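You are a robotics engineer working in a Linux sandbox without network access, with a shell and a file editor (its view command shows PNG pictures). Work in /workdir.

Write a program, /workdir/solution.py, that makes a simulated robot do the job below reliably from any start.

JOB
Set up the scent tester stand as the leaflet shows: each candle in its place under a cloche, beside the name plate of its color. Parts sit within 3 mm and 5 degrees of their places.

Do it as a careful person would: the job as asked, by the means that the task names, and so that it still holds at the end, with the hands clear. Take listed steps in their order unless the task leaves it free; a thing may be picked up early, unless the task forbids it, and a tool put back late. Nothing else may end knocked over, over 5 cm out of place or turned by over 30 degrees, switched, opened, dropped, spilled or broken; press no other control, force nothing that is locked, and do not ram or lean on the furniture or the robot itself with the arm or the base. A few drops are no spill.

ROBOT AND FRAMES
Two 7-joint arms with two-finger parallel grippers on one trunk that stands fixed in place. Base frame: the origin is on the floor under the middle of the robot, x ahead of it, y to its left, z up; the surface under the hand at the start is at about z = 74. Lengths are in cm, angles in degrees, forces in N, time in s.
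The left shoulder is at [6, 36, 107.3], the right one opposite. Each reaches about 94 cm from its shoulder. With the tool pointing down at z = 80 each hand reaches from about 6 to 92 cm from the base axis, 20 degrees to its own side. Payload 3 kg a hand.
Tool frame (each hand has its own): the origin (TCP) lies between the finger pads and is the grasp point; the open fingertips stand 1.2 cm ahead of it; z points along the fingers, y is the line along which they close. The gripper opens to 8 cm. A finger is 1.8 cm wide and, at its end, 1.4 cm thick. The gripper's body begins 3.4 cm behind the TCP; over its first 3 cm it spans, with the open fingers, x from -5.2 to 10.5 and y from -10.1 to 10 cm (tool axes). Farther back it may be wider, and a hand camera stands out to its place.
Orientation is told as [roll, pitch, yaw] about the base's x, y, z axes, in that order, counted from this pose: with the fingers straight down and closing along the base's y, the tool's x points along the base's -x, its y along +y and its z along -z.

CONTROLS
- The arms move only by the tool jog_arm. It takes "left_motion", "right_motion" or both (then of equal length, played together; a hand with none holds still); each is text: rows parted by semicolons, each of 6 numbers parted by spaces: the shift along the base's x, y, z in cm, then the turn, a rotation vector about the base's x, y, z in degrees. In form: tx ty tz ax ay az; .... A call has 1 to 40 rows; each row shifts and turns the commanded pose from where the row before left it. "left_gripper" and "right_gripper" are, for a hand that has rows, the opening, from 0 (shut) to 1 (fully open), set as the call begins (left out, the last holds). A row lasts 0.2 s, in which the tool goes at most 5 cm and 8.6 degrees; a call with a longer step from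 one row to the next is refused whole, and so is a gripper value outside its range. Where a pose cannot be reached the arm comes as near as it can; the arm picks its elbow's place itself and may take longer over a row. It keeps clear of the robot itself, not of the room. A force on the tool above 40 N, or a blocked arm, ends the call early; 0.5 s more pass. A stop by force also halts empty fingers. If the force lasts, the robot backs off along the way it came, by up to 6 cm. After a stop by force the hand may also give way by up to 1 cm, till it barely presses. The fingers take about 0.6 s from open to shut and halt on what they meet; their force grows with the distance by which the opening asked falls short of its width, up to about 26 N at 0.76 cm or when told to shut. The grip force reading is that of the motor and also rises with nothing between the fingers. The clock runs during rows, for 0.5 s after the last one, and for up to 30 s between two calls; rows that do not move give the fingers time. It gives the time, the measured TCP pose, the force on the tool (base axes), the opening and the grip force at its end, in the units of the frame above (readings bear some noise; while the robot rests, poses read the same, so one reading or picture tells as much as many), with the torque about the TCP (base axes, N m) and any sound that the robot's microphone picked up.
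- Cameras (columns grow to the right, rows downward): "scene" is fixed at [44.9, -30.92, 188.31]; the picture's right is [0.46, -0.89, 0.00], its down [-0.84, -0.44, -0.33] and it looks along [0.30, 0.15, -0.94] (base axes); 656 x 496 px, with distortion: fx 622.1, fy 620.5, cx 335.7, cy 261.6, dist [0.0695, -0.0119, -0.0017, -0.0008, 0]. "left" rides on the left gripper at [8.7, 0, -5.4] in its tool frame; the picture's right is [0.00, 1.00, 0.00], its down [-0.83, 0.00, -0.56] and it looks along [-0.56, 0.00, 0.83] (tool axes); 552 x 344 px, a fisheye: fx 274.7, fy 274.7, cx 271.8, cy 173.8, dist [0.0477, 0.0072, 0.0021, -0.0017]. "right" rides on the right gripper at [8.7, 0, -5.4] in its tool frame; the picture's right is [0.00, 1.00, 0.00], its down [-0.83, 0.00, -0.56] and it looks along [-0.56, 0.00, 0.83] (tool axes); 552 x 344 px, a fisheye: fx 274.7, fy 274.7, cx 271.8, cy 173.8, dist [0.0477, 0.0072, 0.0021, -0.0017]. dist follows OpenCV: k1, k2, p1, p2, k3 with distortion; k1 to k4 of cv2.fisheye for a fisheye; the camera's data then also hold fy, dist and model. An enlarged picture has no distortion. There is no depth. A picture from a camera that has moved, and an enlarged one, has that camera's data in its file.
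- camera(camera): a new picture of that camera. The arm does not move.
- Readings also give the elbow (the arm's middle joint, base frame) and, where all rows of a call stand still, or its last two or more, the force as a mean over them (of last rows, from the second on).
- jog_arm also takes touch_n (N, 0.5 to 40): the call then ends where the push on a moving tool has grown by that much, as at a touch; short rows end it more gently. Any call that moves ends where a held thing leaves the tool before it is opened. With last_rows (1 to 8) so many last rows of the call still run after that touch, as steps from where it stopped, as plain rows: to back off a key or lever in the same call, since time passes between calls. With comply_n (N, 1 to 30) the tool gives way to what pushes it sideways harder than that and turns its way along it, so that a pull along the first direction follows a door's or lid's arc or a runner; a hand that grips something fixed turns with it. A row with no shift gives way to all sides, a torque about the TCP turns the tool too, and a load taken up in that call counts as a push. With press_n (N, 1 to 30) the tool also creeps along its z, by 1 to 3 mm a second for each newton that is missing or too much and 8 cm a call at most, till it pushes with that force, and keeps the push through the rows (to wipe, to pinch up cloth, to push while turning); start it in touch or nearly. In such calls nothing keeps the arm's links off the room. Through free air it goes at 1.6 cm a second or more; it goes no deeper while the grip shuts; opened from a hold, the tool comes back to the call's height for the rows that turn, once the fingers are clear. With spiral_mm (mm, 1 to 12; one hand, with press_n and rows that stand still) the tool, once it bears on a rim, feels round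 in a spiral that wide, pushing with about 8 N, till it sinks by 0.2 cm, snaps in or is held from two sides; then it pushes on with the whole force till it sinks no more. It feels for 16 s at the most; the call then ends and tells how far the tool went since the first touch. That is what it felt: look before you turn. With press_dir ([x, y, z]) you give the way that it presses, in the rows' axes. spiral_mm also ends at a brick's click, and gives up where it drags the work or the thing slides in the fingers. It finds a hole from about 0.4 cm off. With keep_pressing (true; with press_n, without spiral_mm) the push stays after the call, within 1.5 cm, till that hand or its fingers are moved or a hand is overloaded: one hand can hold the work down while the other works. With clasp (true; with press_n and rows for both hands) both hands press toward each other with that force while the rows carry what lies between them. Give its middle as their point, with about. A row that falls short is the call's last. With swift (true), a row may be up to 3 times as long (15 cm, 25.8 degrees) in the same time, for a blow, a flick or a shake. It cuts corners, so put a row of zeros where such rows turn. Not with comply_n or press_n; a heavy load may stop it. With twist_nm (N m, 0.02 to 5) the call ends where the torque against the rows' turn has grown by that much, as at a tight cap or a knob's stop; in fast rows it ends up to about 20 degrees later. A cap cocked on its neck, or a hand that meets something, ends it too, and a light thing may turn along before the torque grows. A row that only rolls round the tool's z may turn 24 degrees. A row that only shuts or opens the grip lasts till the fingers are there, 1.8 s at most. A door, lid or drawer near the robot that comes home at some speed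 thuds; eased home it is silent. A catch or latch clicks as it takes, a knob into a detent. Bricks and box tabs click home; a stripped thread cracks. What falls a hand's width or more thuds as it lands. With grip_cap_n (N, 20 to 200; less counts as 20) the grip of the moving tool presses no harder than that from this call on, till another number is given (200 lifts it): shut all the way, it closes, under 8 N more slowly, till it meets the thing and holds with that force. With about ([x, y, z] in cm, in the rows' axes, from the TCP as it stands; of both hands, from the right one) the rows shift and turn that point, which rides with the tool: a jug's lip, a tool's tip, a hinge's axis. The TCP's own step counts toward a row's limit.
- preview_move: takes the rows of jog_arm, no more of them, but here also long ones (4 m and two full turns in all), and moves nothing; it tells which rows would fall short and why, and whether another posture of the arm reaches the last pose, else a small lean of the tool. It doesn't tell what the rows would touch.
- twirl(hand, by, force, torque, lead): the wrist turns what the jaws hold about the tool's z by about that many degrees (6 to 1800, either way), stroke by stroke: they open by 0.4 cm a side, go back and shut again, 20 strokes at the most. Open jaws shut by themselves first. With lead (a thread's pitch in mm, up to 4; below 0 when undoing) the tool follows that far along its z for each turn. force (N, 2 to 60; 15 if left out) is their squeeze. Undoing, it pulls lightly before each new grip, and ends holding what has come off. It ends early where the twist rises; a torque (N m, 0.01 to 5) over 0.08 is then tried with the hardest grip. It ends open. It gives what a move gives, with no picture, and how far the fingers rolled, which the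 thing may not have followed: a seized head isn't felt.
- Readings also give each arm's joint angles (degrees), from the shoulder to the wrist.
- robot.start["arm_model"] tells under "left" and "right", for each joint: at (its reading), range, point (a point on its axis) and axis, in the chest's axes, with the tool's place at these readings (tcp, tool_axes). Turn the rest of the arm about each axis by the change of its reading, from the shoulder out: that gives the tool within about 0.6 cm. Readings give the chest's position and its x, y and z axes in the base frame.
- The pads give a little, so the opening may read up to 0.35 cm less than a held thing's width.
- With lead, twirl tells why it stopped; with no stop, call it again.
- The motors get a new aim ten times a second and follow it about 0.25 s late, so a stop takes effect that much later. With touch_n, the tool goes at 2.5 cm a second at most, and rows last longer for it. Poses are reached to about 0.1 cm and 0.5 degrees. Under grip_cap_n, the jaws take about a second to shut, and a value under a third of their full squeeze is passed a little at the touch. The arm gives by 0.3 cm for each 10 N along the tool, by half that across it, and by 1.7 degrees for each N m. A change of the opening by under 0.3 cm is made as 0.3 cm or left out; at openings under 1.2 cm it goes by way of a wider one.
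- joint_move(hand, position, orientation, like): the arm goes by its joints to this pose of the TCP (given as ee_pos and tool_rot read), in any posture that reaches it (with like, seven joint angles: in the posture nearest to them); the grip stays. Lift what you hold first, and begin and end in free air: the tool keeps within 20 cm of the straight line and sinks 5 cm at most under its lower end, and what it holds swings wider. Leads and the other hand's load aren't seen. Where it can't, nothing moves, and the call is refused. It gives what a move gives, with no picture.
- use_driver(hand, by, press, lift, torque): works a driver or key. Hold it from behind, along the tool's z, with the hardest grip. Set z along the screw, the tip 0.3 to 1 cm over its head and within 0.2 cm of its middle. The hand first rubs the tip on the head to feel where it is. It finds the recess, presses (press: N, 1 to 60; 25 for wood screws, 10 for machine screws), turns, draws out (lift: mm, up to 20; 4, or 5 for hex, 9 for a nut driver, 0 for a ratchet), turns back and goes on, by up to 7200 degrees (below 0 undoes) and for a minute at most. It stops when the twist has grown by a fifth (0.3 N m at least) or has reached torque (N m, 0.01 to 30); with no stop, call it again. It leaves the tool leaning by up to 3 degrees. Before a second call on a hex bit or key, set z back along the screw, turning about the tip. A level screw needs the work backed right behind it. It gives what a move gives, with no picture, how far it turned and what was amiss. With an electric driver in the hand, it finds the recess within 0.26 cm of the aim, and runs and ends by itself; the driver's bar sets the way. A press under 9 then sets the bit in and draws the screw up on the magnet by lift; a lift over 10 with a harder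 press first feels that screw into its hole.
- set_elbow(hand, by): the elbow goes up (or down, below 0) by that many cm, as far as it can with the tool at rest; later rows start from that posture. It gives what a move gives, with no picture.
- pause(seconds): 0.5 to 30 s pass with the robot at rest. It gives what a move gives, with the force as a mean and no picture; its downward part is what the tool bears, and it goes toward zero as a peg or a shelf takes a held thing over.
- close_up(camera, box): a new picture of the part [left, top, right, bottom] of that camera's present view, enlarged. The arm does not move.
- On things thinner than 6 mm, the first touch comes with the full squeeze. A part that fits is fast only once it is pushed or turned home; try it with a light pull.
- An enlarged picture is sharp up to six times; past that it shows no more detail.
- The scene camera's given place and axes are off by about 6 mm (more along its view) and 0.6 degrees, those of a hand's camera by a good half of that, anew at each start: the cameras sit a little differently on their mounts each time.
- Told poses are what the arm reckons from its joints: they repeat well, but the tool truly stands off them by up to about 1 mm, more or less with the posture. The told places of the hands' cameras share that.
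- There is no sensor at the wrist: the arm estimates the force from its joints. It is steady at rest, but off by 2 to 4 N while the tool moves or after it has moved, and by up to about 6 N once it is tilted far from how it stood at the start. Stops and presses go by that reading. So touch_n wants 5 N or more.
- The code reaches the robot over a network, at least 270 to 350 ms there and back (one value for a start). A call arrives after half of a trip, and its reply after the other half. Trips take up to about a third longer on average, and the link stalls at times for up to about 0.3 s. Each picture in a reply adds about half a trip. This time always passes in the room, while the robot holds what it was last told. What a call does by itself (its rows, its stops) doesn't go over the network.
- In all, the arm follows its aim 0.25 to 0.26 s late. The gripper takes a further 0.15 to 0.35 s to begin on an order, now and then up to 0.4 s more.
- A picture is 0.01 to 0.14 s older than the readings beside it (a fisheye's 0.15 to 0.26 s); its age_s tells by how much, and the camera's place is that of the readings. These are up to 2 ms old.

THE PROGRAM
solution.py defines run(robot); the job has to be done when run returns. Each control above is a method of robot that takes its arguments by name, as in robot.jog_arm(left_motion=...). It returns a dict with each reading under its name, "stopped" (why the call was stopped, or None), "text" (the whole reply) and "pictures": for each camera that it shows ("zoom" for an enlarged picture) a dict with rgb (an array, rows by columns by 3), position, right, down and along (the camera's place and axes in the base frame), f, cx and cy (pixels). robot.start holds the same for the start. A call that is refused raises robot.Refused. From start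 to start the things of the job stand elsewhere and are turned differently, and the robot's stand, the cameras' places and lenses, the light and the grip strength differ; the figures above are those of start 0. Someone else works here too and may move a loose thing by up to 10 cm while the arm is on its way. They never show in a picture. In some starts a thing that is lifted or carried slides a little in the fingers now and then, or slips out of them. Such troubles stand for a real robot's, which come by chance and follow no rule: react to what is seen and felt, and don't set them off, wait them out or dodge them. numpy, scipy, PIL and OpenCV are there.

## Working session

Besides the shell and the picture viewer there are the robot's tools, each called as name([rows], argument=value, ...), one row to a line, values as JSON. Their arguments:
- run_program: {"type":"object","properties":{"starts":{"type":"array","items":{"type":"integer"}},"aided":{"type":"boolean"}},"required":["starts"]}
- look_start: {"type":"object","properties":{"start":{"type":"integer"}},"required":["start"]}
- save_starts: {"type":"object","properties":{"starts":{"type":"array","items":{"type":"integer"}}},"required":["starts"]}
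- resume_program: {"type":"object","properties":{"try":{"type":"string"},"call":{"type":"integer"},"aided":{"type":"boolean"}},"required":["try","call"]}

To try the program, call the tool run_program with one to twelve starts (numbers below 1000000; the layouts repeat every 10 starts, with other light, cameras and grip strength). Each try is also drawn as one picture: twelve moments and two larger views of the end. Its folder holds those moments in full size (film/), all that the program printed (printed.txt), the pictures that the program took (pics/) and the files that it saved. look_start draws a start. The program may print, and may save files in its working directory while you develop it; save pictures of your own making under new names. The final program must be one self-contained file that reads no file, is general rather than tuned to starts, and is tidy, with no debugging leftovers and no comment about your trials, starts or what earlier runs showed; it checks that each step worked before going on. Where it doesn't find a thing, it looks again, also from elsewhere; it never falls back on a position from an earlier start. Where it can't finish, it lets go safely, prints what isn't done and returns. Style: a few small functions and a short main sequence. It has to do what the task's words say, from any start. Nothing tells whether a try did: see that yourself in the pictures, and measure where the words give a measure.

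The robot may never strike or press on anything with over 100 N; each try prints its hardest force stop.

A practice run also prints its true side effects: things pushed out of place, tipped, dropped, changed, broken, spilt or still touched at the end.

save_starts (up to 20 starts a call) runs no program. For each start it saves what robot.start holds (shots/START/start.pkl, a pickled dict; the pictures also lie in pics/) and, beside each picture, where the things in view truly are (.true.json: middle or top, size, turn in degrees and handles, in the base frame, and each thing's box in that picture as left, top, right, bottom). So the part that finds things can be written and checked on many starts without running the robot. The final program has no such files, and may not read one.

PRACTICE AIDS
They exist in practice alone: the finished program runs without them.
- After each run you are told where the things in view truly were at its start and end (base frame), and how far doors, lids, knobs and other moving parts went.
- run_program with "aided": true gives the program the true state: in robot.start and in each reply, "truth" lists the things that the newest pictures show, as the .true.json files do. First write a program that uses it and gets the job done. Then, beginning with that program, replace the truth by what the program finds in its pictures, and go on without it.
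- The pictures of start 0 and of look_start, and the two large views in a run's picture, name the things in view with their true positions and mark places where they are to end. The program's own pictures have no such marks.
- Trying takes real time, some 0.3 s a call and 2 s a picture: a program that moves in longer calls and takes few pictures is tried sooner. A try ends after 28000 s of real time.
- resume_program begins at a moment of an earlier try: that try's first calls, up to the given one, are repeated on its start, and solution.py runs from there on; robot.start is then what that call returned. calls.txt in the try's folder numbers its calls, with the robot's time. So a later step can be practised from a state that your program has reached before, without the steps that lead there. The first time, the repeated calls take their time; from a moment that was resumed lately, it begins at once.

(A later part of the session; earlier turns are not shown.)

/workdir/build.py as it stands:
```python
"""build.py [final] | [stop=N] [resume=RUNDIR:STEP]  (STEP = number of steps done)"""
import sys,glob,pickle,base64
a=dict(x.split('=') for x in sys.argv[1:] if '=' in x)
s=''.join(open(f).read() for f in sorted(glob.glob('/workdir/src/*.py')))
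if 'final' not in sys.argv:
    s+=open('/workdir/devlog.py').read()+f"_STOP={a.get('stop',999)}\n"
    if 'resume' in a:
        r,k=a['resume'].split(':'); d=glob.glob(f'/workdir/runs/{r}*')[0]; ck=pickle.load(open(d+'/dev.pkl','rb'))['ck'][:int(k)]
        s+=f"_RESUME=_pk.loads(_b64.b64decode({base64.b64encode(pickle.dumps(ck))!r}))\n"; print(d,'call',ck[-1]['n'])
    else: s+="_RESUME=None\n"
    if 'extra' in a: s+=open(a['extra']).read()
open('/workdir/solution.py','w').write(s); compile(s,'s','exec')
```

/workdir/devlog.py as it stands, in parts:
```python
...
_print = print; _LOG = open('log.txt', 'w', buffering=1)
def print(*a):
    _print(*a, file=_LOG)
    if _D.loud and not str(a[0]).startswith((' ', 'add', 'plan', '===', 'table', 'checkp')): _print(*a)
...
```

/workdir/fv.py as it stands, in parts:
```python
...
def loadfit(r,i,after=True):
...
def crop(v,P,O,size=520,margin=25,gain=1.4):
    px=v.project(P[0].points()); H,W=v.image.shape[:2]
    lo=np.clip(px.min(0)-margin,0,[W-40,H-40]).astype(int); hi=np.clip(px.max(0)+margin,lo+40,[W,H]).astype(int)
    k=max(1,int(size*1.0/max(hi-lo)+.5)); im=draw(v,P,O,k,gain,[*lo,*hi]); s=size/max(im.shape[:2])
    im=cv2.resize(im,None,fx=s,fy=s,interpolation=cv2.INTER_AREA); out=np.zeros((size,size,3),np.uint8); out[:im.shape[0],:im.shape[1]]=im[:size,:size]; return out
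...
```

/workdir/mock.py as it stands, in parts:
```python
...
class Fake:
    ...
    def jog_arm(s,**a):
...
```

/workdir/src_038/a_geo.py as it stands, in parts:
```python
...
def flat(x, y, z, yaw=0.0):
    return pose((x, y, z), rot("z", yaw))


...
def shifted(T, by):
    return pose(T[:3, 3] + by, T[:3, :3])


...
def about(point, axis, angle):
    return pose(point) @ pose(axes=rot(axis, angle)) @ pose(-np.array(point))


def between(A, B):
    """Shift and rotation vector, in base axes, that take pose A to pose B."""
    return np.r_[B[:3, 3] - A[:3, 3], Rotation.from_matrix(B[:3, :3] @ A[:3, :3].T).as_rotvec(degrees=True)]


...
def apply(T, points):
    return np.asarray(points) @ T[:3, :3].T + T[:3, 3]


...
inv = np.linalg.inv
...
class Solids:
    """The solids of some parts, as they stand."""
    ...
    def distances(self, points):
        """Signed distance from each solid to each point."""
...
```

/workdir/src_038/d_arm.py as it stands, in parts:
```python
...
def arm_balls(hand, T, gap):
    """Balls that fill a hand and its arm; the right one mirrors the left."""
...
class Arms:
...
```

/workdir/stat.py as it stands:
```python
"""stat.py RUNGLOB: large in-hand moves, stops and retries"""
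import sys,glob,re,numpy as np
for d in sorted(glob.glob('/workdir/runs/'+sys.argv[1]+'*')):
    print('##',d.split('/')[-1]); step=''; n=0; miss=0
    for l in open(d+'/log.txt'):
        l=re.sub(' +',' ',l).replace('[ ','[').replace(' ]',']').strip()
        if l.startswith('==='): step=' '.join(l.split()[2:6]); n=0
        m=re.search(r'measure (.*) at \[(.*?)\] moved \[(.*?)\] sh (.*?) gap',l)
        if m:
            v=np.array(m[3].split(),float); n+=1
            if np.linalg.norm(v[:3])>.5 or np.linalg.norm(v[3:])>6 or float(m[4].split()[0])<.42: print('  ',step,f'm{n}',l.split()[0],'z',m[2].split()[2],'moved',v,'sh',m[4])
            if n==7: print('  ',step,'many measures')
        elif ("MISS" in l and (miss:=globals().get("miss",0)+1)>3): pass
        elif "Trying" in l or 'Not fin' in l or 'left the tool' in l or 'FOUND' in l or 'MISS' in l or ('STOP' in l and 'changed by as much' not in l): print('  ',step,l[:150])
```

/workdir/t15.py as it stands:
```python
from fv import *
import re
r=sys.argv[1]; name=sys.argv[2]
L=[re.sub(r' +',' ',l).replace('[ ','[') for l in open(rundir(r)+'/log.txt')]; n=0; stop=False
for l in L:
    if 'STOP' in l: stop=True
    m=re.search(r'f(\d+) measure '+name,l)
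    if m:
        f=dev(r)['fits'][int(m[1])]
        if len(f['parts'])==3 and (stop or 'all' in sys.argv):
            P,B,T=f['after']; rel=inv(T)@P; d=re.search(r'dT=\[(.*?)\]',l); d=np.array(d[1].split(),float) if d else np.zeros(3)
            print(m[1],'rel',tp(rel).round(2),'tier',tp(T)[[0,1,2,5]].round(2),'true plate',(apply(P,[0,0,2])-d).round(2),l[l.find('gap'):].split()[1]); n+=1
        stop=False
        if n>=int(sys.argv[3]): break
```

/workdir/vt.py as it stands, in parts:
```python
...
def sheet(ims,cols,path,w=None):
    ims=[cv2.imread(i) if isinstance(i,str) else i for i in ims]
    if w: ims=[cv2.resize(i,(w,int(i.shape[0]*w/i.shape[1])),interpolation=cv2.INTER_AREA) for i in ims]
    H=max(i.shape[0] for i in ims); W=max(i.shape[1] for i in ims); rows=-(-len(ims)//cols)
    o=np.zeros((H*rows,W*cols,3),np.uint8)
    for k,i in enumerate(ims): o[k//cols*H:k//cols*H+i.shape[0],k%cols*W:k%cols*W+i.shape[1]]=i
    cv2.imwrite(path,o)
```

```bash
cd /workdir && cat > t18.py <<'E'
from fv import *
r='038_start242'; ims=[]
for i in (168,169):
    fr,P,V,O,_=loadfit(r,i); pl=[o for o in O if o.kind=='plate' and o.colour=='yellow'][0]
    h=V[0].screens[0]; B=arm_balls('left',h.T,3.8); d=Solids([pl]).distances(B[:,:3])[0]-B[:,3]; j=d.argmin()
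    print(i,'room',d.min().round(2),apply(inv(h.T),B[j,:3]).round(1),B[j,3],'in plate',apply(inv(pl.T),B[j,:3]).round(2),'candle in tool',apply(inv(h.T),P[0].T[:3,3]).round(2))
    ims+=[crop(v,[pl,h],O+P,size=640,margin=60) for v in V]
vt.sheet(ims,2,'/workdir/tmp/a.png')
E
python t18.py; for f in runs/03[68]_*/log.txt; do n=$(grep -n "=== step.*put_aside header" $f | head -1| cut -d: -f1); echo "${f:5:12} $(sed -n "$n,$((n+22))p" $f | sed 's/  */ /g' | awk '/plan header/{printf "t=%s ",$(NF-11)} /refit header/{sub(/.*dT=/,"dT=");printf "%s ",$0} /jog r/{sub(/.*jog r/,""); printf "%s |",$0} /measure header/{sub(/.*moved/,"");sub(/sh.*/,""); printf "%s",$0; exit}' | cut -c1-300)"; done
```

```text
168 room -0.07 [-0.6 -3.   0.9] 0.3 in plate [-2.33 -0.33  2.75] candle in tool [ 1.08 -0.1   1.7 ]
169 room -0.09 [-0.6 -3.   0.9] 0.3 in plate [-2.27 -0.35  1.69] candle in tool [ 1.06 -0.07  1.71]
036_start230 t=21.04 dT=[-0.09 0.06 -0.12] dyaw=-0.3 tilt=0  [90.55, -26.07, 77.72] F [-9.1, -2.0, 3.6] gap 1.01 15.6 | [90.56, -26.07, 77.72] F [-12.7, -0.7, 4.3] gap 1.01 15.4 | [90.64, -26.08, 77.74] F [-15.2, -0.8, 5.6] gap 1.06 17.0 | [90.68, -26.08, 77.74] F [-16.9, -1.3, 5.0] gap 1.08 18.1 | [89.34, -26.4
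036_start231 t=25. dT=[-0.03 0.11 -0.09] dyaw=-0.2 tilt=0  [90.53, -20.99, 77.75] F [-11.1, 0.9, 5.5] gap 1.15 19.9 | [90.55, -20.99, 77.75] F [-18.6, 0.6, 6.3] gap 1.15 20.7 | [90.58, -21.04, 77.75] F [-22.1, -1.3, 6.4] gap 1.18 21.1 | [90.62, -21.04, 77.74] F [-23.3, -1.5, 6.6] gap 1.18 21.7 | [90.76, -21.01, 
036_start232 t=25. dT=[-0.05 -0.18 -0.12] dyaw=-0.3 tilt=0  [90.5, -21.31, 77.7] F [-10.4, 0.3, 5.0] gap 1.15 17.0 | [90.52, -21.31, 77.7] F [-16.7, -2.1, 5.6] gap 1.15 19.0 | [90.57, -21.33, 77.7] F [-21.2, -3.7, 5.6] gap 1.15 19.9 | [90.64, -21.3, 77.71] F [-23.0, -2.0, 5.0] gap 1.23 21.1 | [89.36, -21.74, 81.
036_start233 t=20.99 dT=[ 0.03 -0.13 -0.16] dyaw=-0.3 tilt=0  [90.58, -26.36, 77.64] F [-15.9, -0.2, 3.7] gap 0.99 22.1 | [90.59, -26.35, 77.64] F [-18.5, -1.0, 4.6] gap 0.99 22.7 | [90.63, -26.34, 77.63] F [-18.4, 0.5, 5.5] gap 1.03 21.9 | [90.72, -26.36, 77.61] F [-19.7, -1.3, 4.3] gap 1.1 22.2 | [89.52, -26.7
036_start234 t=0. dT=[ 0.04 0.18 -0.11] dyaw=-0.2 tilt=0  [90.72, -26.0, 77.72] F [-13.7, 0.1, 3.9] gap 1.13 17.3 | [89.17, -26.37, 81.94] F [0.4, 1.1, 0.2] gap 0.59 20.8 | [ 1.45 -1.15 -4.01 -15.9 1.11 -6.26] 
036_start235 t=25. dT=[-0.1 0.02 -0.05] dyaw=-0.0 tilt=0  [90.57, -21.11, 77.84] F [-9.0, -1.7, 5.2] gap 1.18 15.5 | [90.59, -21.11, 77.84] F [-12.9, -1.7, 6.6] gap 1.18 15.5 | [90.71, -21.1, 77.89] F [-16.2, -2.0, 7.5] gap 1.27 17.7 | [89.29, -21.54, 81.98] F [3.6, -0.4, 0.3] gap 0.59 22.0 | [ 1.19 -0.72 -2.86 
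036_start236 t=25.01 dT=[ 0.09 0.03 -0.09] dyaw=-0.1 tilt=0  [90.73, -21.11, 77.83] F [-11.8, -1.3, 5.9] gap 1.33 17.2 | [89.21, -21.56, 81.93] F [0.3, -0.4, 0.8] gap 0.61 18.1 | [ 0.34 -0.24 -0.61 -2.85 0.23 -1.44] 
036_start237 t=19.98 dT=[ 0.07 0.04 -0.19] dyaw=-0.1 tilt=0  [90.73, -31.17, 77.63] F [-10.4, -2.5, 2.4] gap 1.12 18.5 | [89.2, -31.54, 81.86] F [0.0, -0.5, -2.9] gap 0.61 16.9 | [ 0.68 -0.34 -1.59 -7.25 0.44 -2.67] 
036_start238 t=19.99 dT=[ 0.14 0.02 -0.2 ] dyaw=-0.3 tilt=0  [90.76, -31.17, 77.58] F [-10.3, -0.1, 2.5] gap 1.12 18.0 | [90.74, -31.52, 79.07] F [0.7, 0.9, -1.2] gap 0.59 30.8 | [ 0.56 -0.3 -1.22 -6.46 0.46 -2.47] 
036_start239 t=20.97 dT=[ 0.02 -0.14 -0.09] dyaw=-0.2 tilt=0  [90.62, -26.31, 77.75] F [-12.6, -0.2, 2.3] gap 1.01 22.3 | [90.63, -26.31, 77.75] F [-17.6, -0.7, 3.5] gap 1.01 22.2 | [90.67, -26.29, 77.73] F [-20.1, -0.1, 3.4] gap 1.03 22.0 | [90.76, -26.28, 77.78] F [-20.4, -2.0, 4.4] gap 1.13 22.4 | [89.51, -26
038_start240 t=21.99 dT=[-0.04 -0.08 -0.13] dyaw=-0.2 tilt=0  [90.62, -26.26, 77.71] F [-8.9, -0.9, -0.2] gap 1.1 16.1 | [90.65, -26.26, 77.71] F [-14.3, -0.9, 0.9] gap 1.1 16.4 | [90.74, -26.26, 77.72] F [-16.5, -2.2, 1.7] gap 1.14 18.1 | [89.38, -26.63, 81.97] F [0.5, -1.0, -2.4] gap 0.61 18.1 | [ 0.72 -0.42 -
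038_start241 t=24.98 dT=[-0.19 0.18 -0.12] dyaw=-0.1 tilt=0  [90.48, -20.97, 77.73] F [-11.6, 0.5, 2.3] gap 1.17 17.6 | [90.52, -20.97, 77.73] F [-16.1, -0.5, 3.9] gap 1.17 18.0 | [90.53, -20.97, 77.73] F [-15.9, -1.0, 2.9] gap 1.17 18.2 | [90.62, -20.96, 77.73] F [-19.1, -0.5, 3.7] gap 1.23 19.0 | [90.65, -21.4
038_start242 t=24.96 dT=[ 0.08 -0.19 -0.05] dyaw=-0.1 tilt=0  [90.77, -21.37, 77.87] F [-14.7, -2.9, 7.4] gap 1.27 18.2 | [89.24, -21.78, 81.87] F [0.6, -0.1, 0.3] gap 0.61 18.2 | [ 0.75 -0.32 -1.69 -7.61 0.54 -3.49] 
038_start243 t=21.98 dT=[ 0.01 0.06 -0.11] dyaw=-0.1 tilt=0  [90.64, -26.16, 77.66] F [-10.5, -0.7, 4.1] gap 1.13 17.6 | [89.19, -26.51, 81.89] F [2.9, -0.2, 1.8] gap 0.6 22.4 | [ 0.36 -0.01 -0.77 -3.76 0.18 -1.57] 
038_start244 t=21.01 dT=[ 0.08 -0.06 -0.21] dyaw=-0.3 tilt=0  [90.69, -26.24, 77.67] F [-12.3, 0.2, 4.1] gap 1.12 19.8 | [89.17, -26.57, 81.92] F [0.5, 1.0, 0.3] gap 0.59 20.1 | [ 0.64 -0.18 -1.52 -6.37 0.46 -2.46] 
038_start245 t=25.01 dT=[-0.02 -0.15 -0.2 ] dyaw=-0.1 tilt=0  [90.64, -21.3, 77.65] F [-12.6, 2.1, 4.1] gap 1.25 17.3 | [89.19, -21.68, 81.75] F [1.0, 0.3, 1.1] gap 0.61 17.0 | [ 0.75 -0.32 -1.74 -6.96 0.49 -3.21] 
038_start246 t=25. dT=[-0.08 -0.06 -0.11] dyaw=-0.4 tilt=0  [90.52, -21.22, 77.76] F [-9.5, -0.5, 0.9] gap 1.15 15.5 | [90.52, -21.21, 77.75] F [-15.3, -0.7, 2.1] gap 1.15 20.5 | [90.54, -21.21, 77.75] F [-18.3, -1.2, 3.3] gap 1.12 20.9 | [90.62, -21.23, 77.74] F [-22.9, -0.7, 3.5] gap 1.18 21.7 | [90.75, -21.21
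038_start247 t=19.98 dT=[-0.08 0.15 -0.09] dyaw=-0.1 tilt=0  [90.57, -31.01, 77.67] F [-10.4, -0.6, 0.3] gap 0.97 22.1 | [90.58, -31.01, 77.67] F [-14.1, -0.7, 2.3] gap 0.95 22.1 | [90.6, -31.01, 77.67] F [-19.2, -0.7, 1.9] gap 0.95 21.6 | [90.75, -31.0, 77.7] F [-20.4, -0.6, 3.1] gap 1.07 22.1 | [89.38, -31.33,
038_start248 t=19.97 dT=[ 0.06 -0.06 -0.17] dyaw=-0.1 tilt=0  [90.67, -31.22, 77.62] F [-12.6, 0.4, 7.1] gap 1.02 20.2 | [90.68, -31.22, 77.62] F [-16.7, -0.4, 8.3] gap 1.02 19.3 | [90.74, -31.25, 77.62] F [-19.4, -1.0, 8.4] gap 1.07 19.8 | [89.5, -31.54, 81.81] F [0.1, 1.2, 0.9] gap 0.61 20.0 | [ 0.07 0.16 -0.2
038_start249 t=21.97 dT=[ 0.04 -0.15 -0.2 ] dyaw=-0.3 tilt=0  [90.67, -26.34, 77.66] F [-11.1, -1.1, 5.0] gap 1.17 16.8 | [89.14, -26.74, 81.78] F [-0.7, 1.6, 0.4] gap 0.09 0.1 |
```

View /workdir/tmp/a.png

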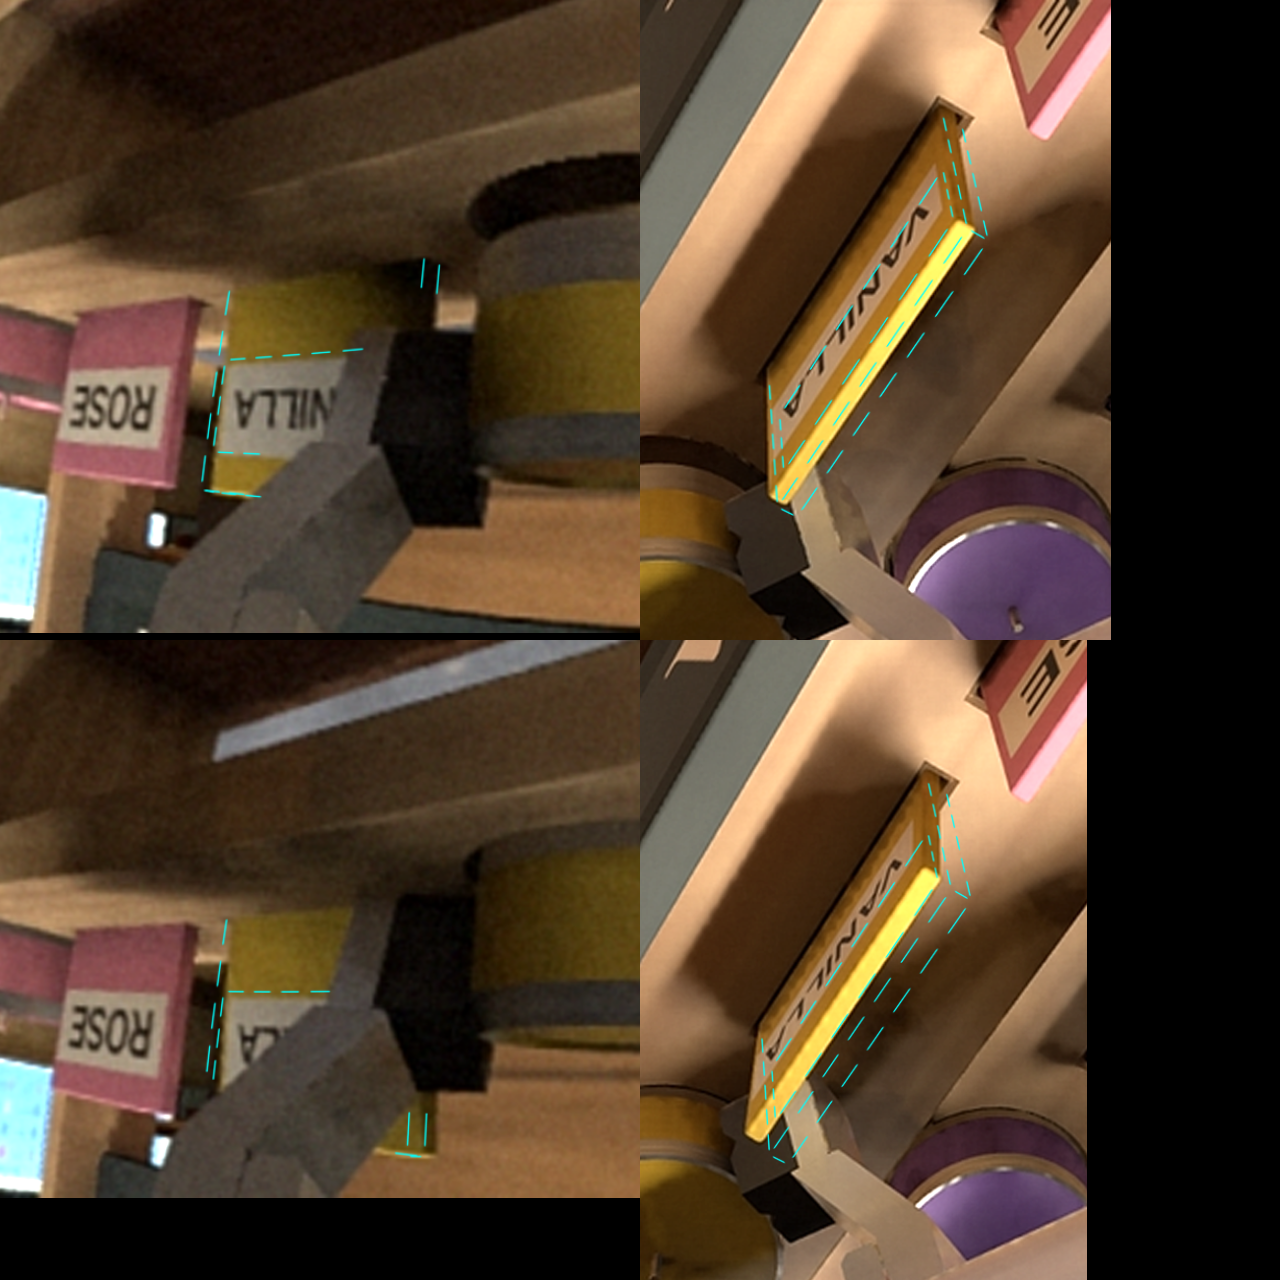

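```bash
cd /workdir && python stat.py 038 | grep -v "header call m1\|FOUND" | cut -c1-135 | head -50; grep -c "spiral\|it sank" runs/038_*/log.txt | tr '\n' ' '
```

```text
## 038_start240
   2 put_aside header call m2 #58 z 79.06 moved [ 0.01 -0.26 -0.69 -3.41  0.07 -0.04] sh 0.71
   8 install green plate m4 #198 z 78.9 moved [-0.24 -0.02 -0.05  0.17  6.02 -0.18] sh 0.80 0.64 0.72
   9 install purple plate #222 STOP stopped in row 2 (left hand): it sank and bears again, or is held from two sides; the comm [63.97, 
   9 install purple plate m5 #224 z 78.88 moved [-0.1   0.04 -0.55  0.91  0.02 -0.01] sh 0.83 0.61 0.79
## 038_start241
   2 put_aside header call #68 STOP stopped in row 11 (right hand): the held thing left the tool; the commanded pose is now th [90.65, 
   2 put_aside header call m2 #72 z 80.25 moved [0.04 0.24 0.51 2.84 0.06 0.01] sh 0.75
   6 install tier call #153 STOP stopped in row 11 (left hand): the force on the tool passed its limit at 40 N (the reading [81.88, 43.
   6 install tier call Trying again: the fingers met something at the tier.
   9 install purple plate #252 STOP stopped in row 2 (left hand): it sank and bears again, or is held from two sides; the comm [63.86, 
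   9 install purple plate m5 #254 z 78.83 moved [-0.03 -0.15 -0.65  1.33 -0.02  0.13] sh 0.69 0.56 0.80
   20 install cup call #512 STOP stopped in row 2 (right hand): it sank and bears again, or is held from two sides; the com [58.16, -10
   20 install cup call m5 #514 z 74.61 moved [-0.04 -0.05 -0.75 -0.72  0.31 -0.03] sh 0.73 0.67 0.79
## 038_start242
   9 install purple plate #232 STOP stopped in row 2 (left hand): it sank and bears again, or is held from two sides; the comm [63.78, 
   9 install purple plate m5 #234 z 79. moved [-0.08  0.07 -0.54  0.81  0.02 -0.17] sh 0.84 0.65 0.81
   12 install green candle Trying again: the fingers missed the green candle.
## 038_start243
   12 install yellow plate #275 STOP stopped in row 7 (left hand): the held thing left the tool; the commanded pose is now the [70.55, 
   12 install yellow plate m3 #277 z 84.24 moved [ 0.17  0.08 -0.69  0.22 -3.99  0.56] sh 0.59 0.57 0.76
   12 install yellow plate Trying again: the yellow plate is not in the fingers.
   19 install cloche call m1 #437 z 77.51 moved [ 0.3  -0.11 -0.39 -1.73 -0.67  0.02] sh 0.66
   19 install cloche call m2 #441 z 89.85 moved [-0.2  -0.38  0.37 -2.38 -0.09 -0.17] sh 0.80 0.63 0.81
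## 038_start244
   5 install tier call #125 STOP stopped in row 10 (left hand): the held thing left the tool; the commanded pose is now the [76.34, 22.
   5 install tier call Trying again: the tier is not in the fingers.
   5 install tier call m2 #146 z 81.67 moved [ 0.04 -0.01 -0.69 -0.03 -1.1   0.15] sh 0.67 0.70 0.56 0.76
   9 install purple plate #248 STOP stopped in row 2 (left hand): it sank and bears again, or is held from two sides; the comm [63.92, 
   9 install purple plate m5 #250 z 78.75 moved [-0.06  0.14 -0.64  0.55 -0.01  0.08] sh 0.82 0.61 0.78
## 038_start245
   2 put_aside header call m2 #56 z 79.2 moved [ 0.   -0.34 -0.57 -2.95  0.02  0.07] sh 0.77
   10 install purple plate #234 STOP stopped in row 2 (left hand): it sank and bears again, or is held from two sides; the comm [63.82,
   10 install purple plate m7 #242 z 79.53 moved [-0.02  0.04 -0.59  0.65 -0.19  0.05] sh 0.85 0.61 0.79
   10 install purple plate many measures
   10 install purple plate m10 #252 z 78.81 moved [ 0.04 -0.37 -0.4   0.1   0.03  0.08] sh 0.82 0.61 0.80
## 038_start246
   2 put_aside header call m2 #86 z 79.01 moved [ 0.01 -0.04 -0.75 -2.11  0.01  0.01] sh 0.69
   9 install purple plate #251 STOP stopped in row 2 (left hand): it sank and bears again, or is held from two sides; the comm [64.14, 
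   9 install purple plate m5 #253 z 78.88 moved [-0.06  0.04 -0.51  0.74  0.01 -0.06] sh 0.84 0.61 0.77
## 038_start247
## 038_start248
   1 slide_base base call Trying again: the fingers missed the base's well.
   9 install purple plate #265 STOP stopped in row 2 (left hand): it sank and bears again, or is held from two sides; the comm [64.01, 
   9 install purple plate m5 #267 z 78.94 moved [-0.02  0.1  -0.55  0.78 -0.11 -0.15] sh 0.82 0.63 0.79
## 038_start249
   2 put_aside header call #65 STOP stopped in row 14 (right hand): the held thing left the tool; the commanded pose is now th [89.14, 
   2 put_aside header call Trying again: the header is not in the fingers.
   2 put_aside header call Trying again: the header is not where it was.
   2 put_aside header call Trying again: the header is not where it was.
runs/038_start240/log.txt:1 runs/038_start241/log.txt:2 runs/038_start242/log.txt:1 runs/038_start243/log.txt:0 runs/038_start244/log.txt:1 runs/038_start245/log.txt:1 runs/038_start246/log.txt:1 runs/038_start247/log.txt:0 runs/038_start248/log.txt:1 runs/038_start249/log.txt:0 
```

```bash
cd /workdir && for s in 240 241 242 244 246; do python t15.py 038_start$s 'purple plate' 5 all | cut -c1-170 | sed -n '2,4p'; grep -h "^plan purple plate" runs/038_start$s/log.txt | sed 's/  */ /g' | cut -c40-200; grep -h "view purple plate" runs/038_start$s/log.txt| head -1; done; python fv.py 038_start240 $(grep "measure purple plate" runs/038_start240/log.txt | sed -n '3p;4p' | sed 's/.* f\([0-9]*\) .*/\1/')
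```

```text
102 rel [-2.94  0.02  1.74 -0.07  0.26  0.03] tier [ 63.99 -13.92  78.43 -90.86] true plate [ 64.  -11.1  82.2] 0.3
103 rel [-2.76  0.03  0.98  0.1  -0.57 -0.07] tier [ 64.02 -13.95  78.44 -90.88] true plate [ 64.1 -11.2  81.5] 0.3
104 rel [-2.82 -0.04  0.43  0.04  0.33 -0.16] tier [ 63.99 -13.97  78.43 -90.8 ] true plate [ 63.9 -11.2  80.9] 0.3
6] left cost 3.88 (0.0, 0.3, 0.0, 0.0, 1.8, 2.7, 0.0) tool0 [ 79.35 5.59 77.51 -0.01 0. -90.08] tool1 [ 63.99 -11.13 81.86 0.36 0.03 -90.93] 0.1s
  view purple plate right eye [-15. -26.  16.] [ 54. -28.  97.  -0. -40.  60.]
113 rel [-2.94  0.04  1.66  0.16 -0.26  0.35] tier [ 63.96 -10.08  78.45 -89.28] true plate [63.9 -7.3 82.2] 0.3
114 rel [-2.68  0.06  1.02 -0.11 -1.82  0.17] tier [ 63.97 -10.11  78.44 -89.19] true plate [64.  -7.5 81.6] 0.3
115 rel [-2.52  0.03  0.4  -0.09 -0.5   0.32] tier [ 63.96 -10.1   78.42 -89.22] true plate [63.9 -7.3 80.9] 0.3
 left cost 3.60 (0.0, 0.3, 0.0, 0.0, 1.1, 1.65, 0.0) tool0 [ 79.32 10.51 76.79 -0.01 0. -88.83] tool1 [ 63.9 -7.22 81.21 0.34 0.1 -89.19] 0.1s
  view purple plate right eye [-15. -26.  16.] [ 54. -24.  97.  -0. -40.  60.]
106 rel [-2.82 -0.05  1.69  0.1   0.45 -0.05] tier [ 63.85  -9.37  78.55 -89.09] true plate [63.7 -6.7 82.2] 0.3
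107 rel [-2.81  0.03  0.97 -0.16 -0.13  0.02] tier [ 63.84  -9.38  78.56 -89.2 ] true plate [63.8 -6.7 81.5] 0.3
108 rel [-2.89 -0.06  0.43 -0.2   0.71  0.01] tier [ 63.84  -9.38  78.57 -89.35] true plate [63.7 -6.7 80.9] 0.3
left cost 3.62 (0.0, 0.3, 0.0, 0.0, 1.1, 1.65, 0.0) tool0 [ 79.42 10.52 76.87 -0. 0.01 -89.01] tool1 [ 63.79 -6.67 81.3 -0.01 0.05 -89.13] 0.1s
  view purple plate right eye [-15. -26.  16.] [ 54. -24.  97.  -0. -40.  60.]
115 rel [-2.92  0.08  1.68  0.12 -0.79  0.1 ] tier [ 64.   -14.1   78.37 -90.44] true plate [ 64.1 -11.2  82.2] 0.3
116 rel [-2.77  0.04  0.98  0.19 -0.69  0.02] tier [ 63.97 -14.11  78.4  -90.47] true plate [ 64.1 -11.3  81.5] 0.3
117 rel [-2.93  0.03  0.36  0.22 -0.18 -0.05] tier [ 63.93 -14.13  78.38 -90.32] true plate [ 64.  -11.2  80.9] 0.3
2] left cost 3.94 (0.0, 0.3, 0.0, 0.0, 1.8, 2.7, 0.0) tool0 [ 79.29 5.48 77.41 -0.01 0.01 -89.73] tool1 [ 64.03 -11.23 81.82 0.49 0. -90.38] 0.1s
  view purple plate right eye [-15. -26.  16.] [ 54. -28.  97.  -0. -40.  60.]
111 rel [-2.99  0.02  1.66  0.16  0.61  0.26] tier [ 64.15  -9.08  78.46 -89.94] true plate [64.2 -6.1 82.1] 0.31
112 rel [-2.79  0.04  0.91  0.07 -0.18 -0.3 ] tier [ 64.14  -9.08  78.47 -89.92] true plate [64.2 -6.3 81.4] 0.31
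113 rel [-2.84  0.01  0.42  0.01  0.56 -0.46] tier [ 64.11  -9.09  78.45 -89.82] true plate [64.1 -6.3 80.9] 0.31
 left cost 3.57 (0.0, 0.3, 0.0, 0.0, 1.1, 1.65, 0.0) tool0 [ 79.32 10.45 76.82 -0. 0.01 -89.1 ] tool1 [ 64.16 -6.29 81.21 -0.22 0.05 -89.96] 0.1s
  view purple plate right eye [-15. -26.  16.] [ 54. -23.  97.  -0. -40.  60.]
```

View /workdir/tmp/a.png

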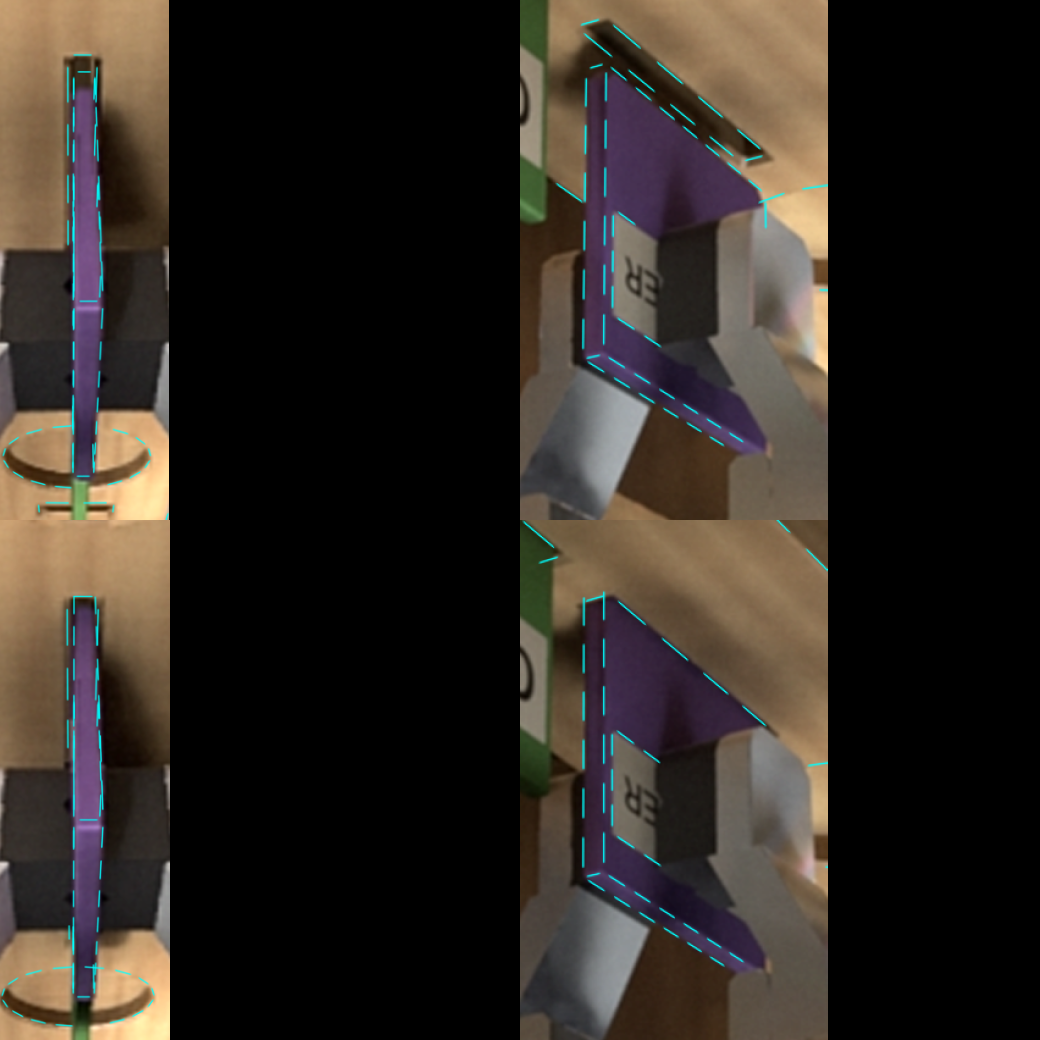

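```bash
cd /workdir && sed -n '62,68p' runs/038_start249/calls.txt; cat > xh.py <<'E'

def run(robot):
    a, b = robot.camera(camera='left'), None
    class R: start = {**a, 'pictures': {'left': a['pictures']['left'], 'right': a['pictures']['left']}}; jog_arm = robot.jog_arm
    bench = Arms(R); hand = 'right'; H = flat(90.94, -14.15, 74.4, -90.26)
    def say(tag):
        r = robot.camera(camera='scene'); t = r['truth']; t = t['things'] if isinstance(t, dict) else t
        h = [x for x in t if 'header' in x['name']]
        _print(tag, r['right_ee_pos'], r['right_contact_force'], r['right_finger_gap'], r['right_gripper_force'], str(bench.readings['stopped'])[:40], h and (h[0]['centre'], h[0]['yaw'], h[0]['tilt'], h[0]['foot_top_z']))
    tool, corner = bench.tool(hand), (13.5, 0, 1.1)
    poses = [H @ about(corner, "y", angle) @ inv(H) @ tool for angle in np.linspace(0, 9, 6)[1:]]
    for back, up in [(0, 0.4)] * 2 + [(0.15, 0.2)] * 4 + [(0.4, 0.8)] * 3:
        poses.append(shifted(poses[-1], H[:3, :3] @ [0, -back, up]))
    say('start'); last = tool
    for i, j in ((0, 5), (5, 7), (7, 9), (9, 11), (11, 12), (12, 14)):
        P = [last, *poses[i:j]]; last = P[-1]
        bench.readings = robot.jog_arm(right_motion=';'.join(" ".join(f"{v:.4f}" for v in between(A, B)) for A, B in zip(P, P[1:])))
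        say(j)
E
python build.py extra=xh.py
```

```text
62 203.5 s jog_arm
63 207.3 s jog_arm
64 209.4 s jog_arm
65 213.1 s jog_arm
66 215.9 s jog_arm
67 222.7 s jog_arm
68 228.7 s jog_arm
```

resume_program(try="038_start249", call=64, aided=true)

```text
start 249: the program crashed; ended at 210 s after 1 calls; force stops 0; side effects: bar header is still touched; picture: runs/039_start249/film.png
truly, at the start (base frame, cm): walnut stand base middle [75.6, -14.5, 74.8], turned -88.0 degrees; stepped side middle [75.4, -49.3, 83.5], turned -90.0 degrees; stepped side middle [75.4, -55.7, 83.5], turned -90.0 degrees; tester tier middle [74.4, 20.2, 74.6], turned 0.0 degrees; tester tier middle [73.4, 32.5, 74.6], turned -175.0 degrees; header board middle [90.9, -14.0, 76.9], turned -90.0 degrees; purple tester candle middle [66.8, 12.5, 75.2], turned -75.0 degrees; glass cloche middle [59.5, -30.0, 77.2], turned 178.0 degrees; purple name plate middle [79.3, 5.5, 76.6], turned -90.0 degrees; green tester candle middle [60.5, 13.0, 75.2], turned -163.0 degrees; glass cloche middle [61.6, -38.9, 77.2], turned 79.0 degrees; green name plate middle [84.5, 5.5, 76.6], turned -90.0 degrees; yellow tester candle middle [65.0, 6.2, 75.2], turned -101.0 degrees; glass cloche middle [75.1, -34.7, 77.2], turned -75.0 degrees; yellow name plate middle [79.3, 12.1, 76.6], turned -90.0 degrees; pink tester candle middle [71.3, 6.0, 75.2], turned -67.0 degrees
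truly, at the end (base frame, cm): walnut stand base middle [66.8, -14.5, 74.8], turned -89.0 degrees; stepped side middle [75.4, -49.3, 83.5], turned -90.0 degrees; stepped side middle [75.4, -55.7, 83.5], turned -90.0 degrees; tester tier middle [74.4, 20.2, 74.6], turned 0.0 degrees; tester tier middle [73.4, 32.5, 74.6], turned -175.0 degrees; header board middle [90.8, -14.0, 76.9], turned -90.0 degrees; purple tester candle middle [66.8, 12.5, 75.2], turned -75.0 degrees; glass cloche middle [59.1, -48.7, 77.2], turned 164.0 degrees; purple name plate middle [79.3, 5.5, 76.6], turned -90.0 degrees; green tester candle middle [60.5, 13.0, 75.2], turned -163.0 degrees; glass cloche middle [61.6, -38.9, 77.2], turned 79.0 degrees; green name plate middle [84.5, 5.5, 76.6], turned -90.0 degrees; yellow tester candle middle [65.0, 6.2, 75.2], turned -101.0 degrees; glass cloche middle [75.1, -34.7, 77.2], turned -75.0 degrees; yellow name plate middle [79.3, 12.1, 76.6], turned -90.0 degrees; pink tester candle middle [71.3, 6.0, 75.2], turned -67.0 degrees
Traceback (most recent call last):
  File "solution.py", line 1492, in run
    bench = Arms(R); hand = 'right'; H = flat(90.94, -14.15, 74.4, -90.26)
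  File "solution.py", line 581, in __init__
    self.seat = {hand: inv(self.tool(hand)) @ self.lens[hand].told for hand in HANDS}
                           ~~~~~~~~~^^^^^^
  File "solution.py", line 584, in tool
    return pose(self.readings[f"{hand}_ee_pos"], rot("xyz", self.readings[f"{hand}_tool_rot"]) @ DOWN)
                ~~~~~~~~~~~~~^^^^^^^^^^^^^^^^^^
KeyError: 'left_ee_pos'
```

```bash
cd /workdir && sed -i "s/class R: start = {\*\*a,/class R: start = {**robot.start,/; s/_print(tag, r\['right_ee_pos'\]/r = bench.readings; _print(tag, r['right_ee_pos']/" xh.py && python build.py extra=xh.py
```

```text
(no output)
```

resume_program(try="038_start249", call=64, aided=true)

```text
start 249: the program ran to its end; ended at 222 s after 14 calls; force stops 0; side effects: bar header is still touched; picture: runs/040_start249/film.png
truly, at the start (base frame, cm): walnut stand base middle [75.6, -14.5, 74.8], turned -88.0 degrees; stepped side middle [75.4, -49.3, 83.5], turned -90.0 degrees; stepped side middle [75.4, -55.7, 83.5], turned -90.0 degrees; tester tier middle [74.4, 20.2, 74.6], turned 0.0 degrees; tester tier middle [73.4, 32.5, 74.6], turned -175.0 degrees; header board middle [90.9, -14.0, 76.9], turned -90.0 degrees; purple tester candle middle [66.8, 12.5, 75.2], turned -75.0 degrees; glass cloche middle [59.5, -30.0, 77.2], turned 178.0 degrees; purple name plate middle [79.3, 5.5, 76.6], turned -90.0 degrees; green tester candle middle [60.5, 13.0, 75.2], turned -163.0 degrees; glass cloche middle [61.6, -38.9, 77.2], turned 79.0 degrees; green name plate middle [84.5, 5.5, 76.6], turned -90.0 degrees; yellow tester candle middle [65.0, 6.2, 75.2], turned -101.0 degrees; glass cloche middle [75.1, -34.7, 77.2], turned -75.0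 degrees; yellow name plate middle [79.3, 12.1, 76.6], turned -90.0 degrees; pink tester candle middle [71.3, 6.0, 75.2], turned -67.0 degrees
truly, at the end (base frame, cm): walnut stand base middle [66.8, -14.5, 74.8], turned -89.0 degrees; stepped side middle [75.4, -49.3, 83.5], turned -90.0 degrees; stepped side middle [75.4, -55.7, 83.5], turned -90.0 degrees; tester tier middle [74.4, 20.2, 74.6], turned 0.0 degrees; tester tier middle [73.4, 32.5, 74.6], turned -175.0 degrees; header board middle [89.7, -14.5, 82.6], turned -91.0 degrees; purple tester candle middle [66.8, 12.5, 75.2], turned -75.0 degrees; glass cloche middle [59.1, -48.7, 77.2], turned 164.0 degrees; purple name plate middle [79.3, 5.5, 76.6], turned -90.0 degrees; green tester candle middle [60.5, 13.0, 75.2], turned -163.0 degrees; glass cloche middle [61.6, -38.9, 77.2], turned 79.0 degrees; green name plate middle [84.5, 5.5, 76.6], turned -90.0 degrees; yellow tester candle middle [65.0, 6.2, 75.2], turned -101.0 degrees; glass cloche middle [75.1, -34.7, 77.2], turned -75.0 degrees; yellow name plate middle [79.3, 12.1, 76.6], turned -90.0 degrees; pink tester candle middle [71.3, 6.0, 75.2], turned -67.0 degrees
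start [90.67, -26.33, 77.67] [-11.1, -1.1, 5.0] 1.17 17.2 None ([90.8, -14.0, 76.9], -90.0, 4, [74.6, 79.2])
5 [90.54, -26.64, 77.74] [-14.3, 1.1, 1.7] 1.03 19.6 None ([90.7, -14.5, 79.3], -90.0, 12, [74.6, 83.9])
7 [90.53, -26.64, 77.74] [-5.9, 3.0, -8.7] 1.03 19.0 None ([90.7, -14.5, 79.3], -90.0, 12, [74.6, 84.0])
9 [90.37, -26.61, 78.83] [-11.4, 2.2, -4.0] 0.97 15.8 None ([90.7, -14.4, 79.9], -91.0, 14, [75.4, 84.4])
11 [90.41, -26.7, 79.43] [0.1, 0.8, 0.6] 0.59 21.8 None ([91.0, -14.5, 80.2], -91.0, 23, [76.2, 84.1])
12 [89.9, -26.75, 80.21] [0.0, 0.1, -0.7] 0.59 21.9 None ([90.5, -14.5, 81.0], -91.0, 23, [77.0, 84.9])
14 [89.11, -26.67, 81.81] [1.0, 0.6, -1.8] 0.59 22.2 None ([89.7, -14.5, 82.6], -91.0, 23, [78.6, 86.5])
```

```bash
cd /workdir && sed -i "s/for i, j in .*:/for i, j in ((0, 14),):/; s/    say('start'); last = tool/    last = tool/; s/a, b = robot.camera(camera='left'), None/a = _A/" xh.py && python - <<'E'
s=open('/workdir/xh.py').read()
s=s.replace("    a = _A\n","    a = {'pictures': {'left': dict(position=[0,0,0], right=[1,0,0], down=[0,1,0], along=[0,0,1], rgb=np.zeros((9,9,3)))}}\n")
open('/workdir/xh.py','w').write(s)
E
python build.py extra=xh.py
```

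```text
(no output)
```

resume_program(try="038_start249", call=64, aided=true)

```text
start 249: the program ran to its end; ended at 214 s after 2 calls; force stops 0; side effects: none; picture: runs/041_start249/film.png
truly, at the start (base frame, cm): walnut stand base middle [75.6, -14.5, 74.8], turned -88.0 degrees; stepped side middle [75.4, -49.3, 83.5], turned -90.0 degrees; stepped side middle [75.4, -55.7, 83.5], turned -90.0 degrees; tester tier middle [74.4, 20.2, 74.6], turned 0.0 degrees; tester tier middle [73.4, 32.5, 74.6], turned -175.0 degrees; header board middle [90.9, -14.0, 76.9], turned -90.0 degrees; purple tester candle middle [66.8, 12.5, 75.2], turned -75.0 degrees; glass cloche middle [59.5, -30.0, 77.2], turned 178.0 degrees; purple name plate middle [79.3, 5.5, 76.6], turned -90.0 degrees; green tester candle middle [60.5, 13.0, 75.2], turned -163.0 degrees; glass cloche middle [61.6, -38.9, 77.2], turned 79.0 degrees; green name plate middle [84.5, 5.5, 76.6], turned -90.0 degrees; yellow tester candle middle [65.0, 6.2, 75.2], turned -101.0 degrees; glass cloche middle [75.1, -34.7, 77.2], turned -75.0 degrees; yellow name plate middle [79.3, 12.1, 76.6], turned -90.0 degrees; pink tester candle middle [71.3, 6.0, 75.2], turned -67.0 degrees
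truly, at the end (base frame, cm): walnut stand base middle [66.8, -14.5, 74.8], turned -89.0 degrees; stepped side middle [75.4, -49.3, 83.5], turned -90.0 degrees; stepped side middle [75.4, -55.7, 83.5], turned -90.0 degrees; tester tier middle [74.4, 20.2, 74.6], turned 0.0 degrees; tester tier middle [73.4, 32.5, 74.6], turned -175.0 degrees; header board middle [87.1, -14.3, 75.2], turned -90.0 degrees; purple tester candle middle [66.8, 12.5, 75.2], turned -75.0 degrees; glass cloche middle [59.1, -48.7, 77.2], turned 164.0 degrees; purple name plate middle [79.3, 5.5, 76.6], turned -90.0 degrees; green tester candle middle [60.5, 13.0, 75.2], turned -163.0 degrees; glass cloche middle [61.6, -38.9, 77.2], turned 79.0 degrees; green name plate middle [84.5, 5.5, 76.6], turned -90.0 degrees; yellow tester candle middle [65.0, 6.2, 75.2], turned -101.0 degrees; glass cloche middle [75.1, -34.7, 77.2], turned -75.0 degrees; yellow name plate middle [79.3, 12.1, 76.6], turned -90.0 degrees; pink tester candle middle [71.3, 6.0, 75.2], turned -67.0 degrees
14 [89.14, -26.74, 81.8] [-0.7, 1.6, 0.4] 0.09 0.0 stopped in row 14 (right hand): the held ([87.1, -14.3, 75.2], -90.0, 113, [74.0, 76.4])
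```

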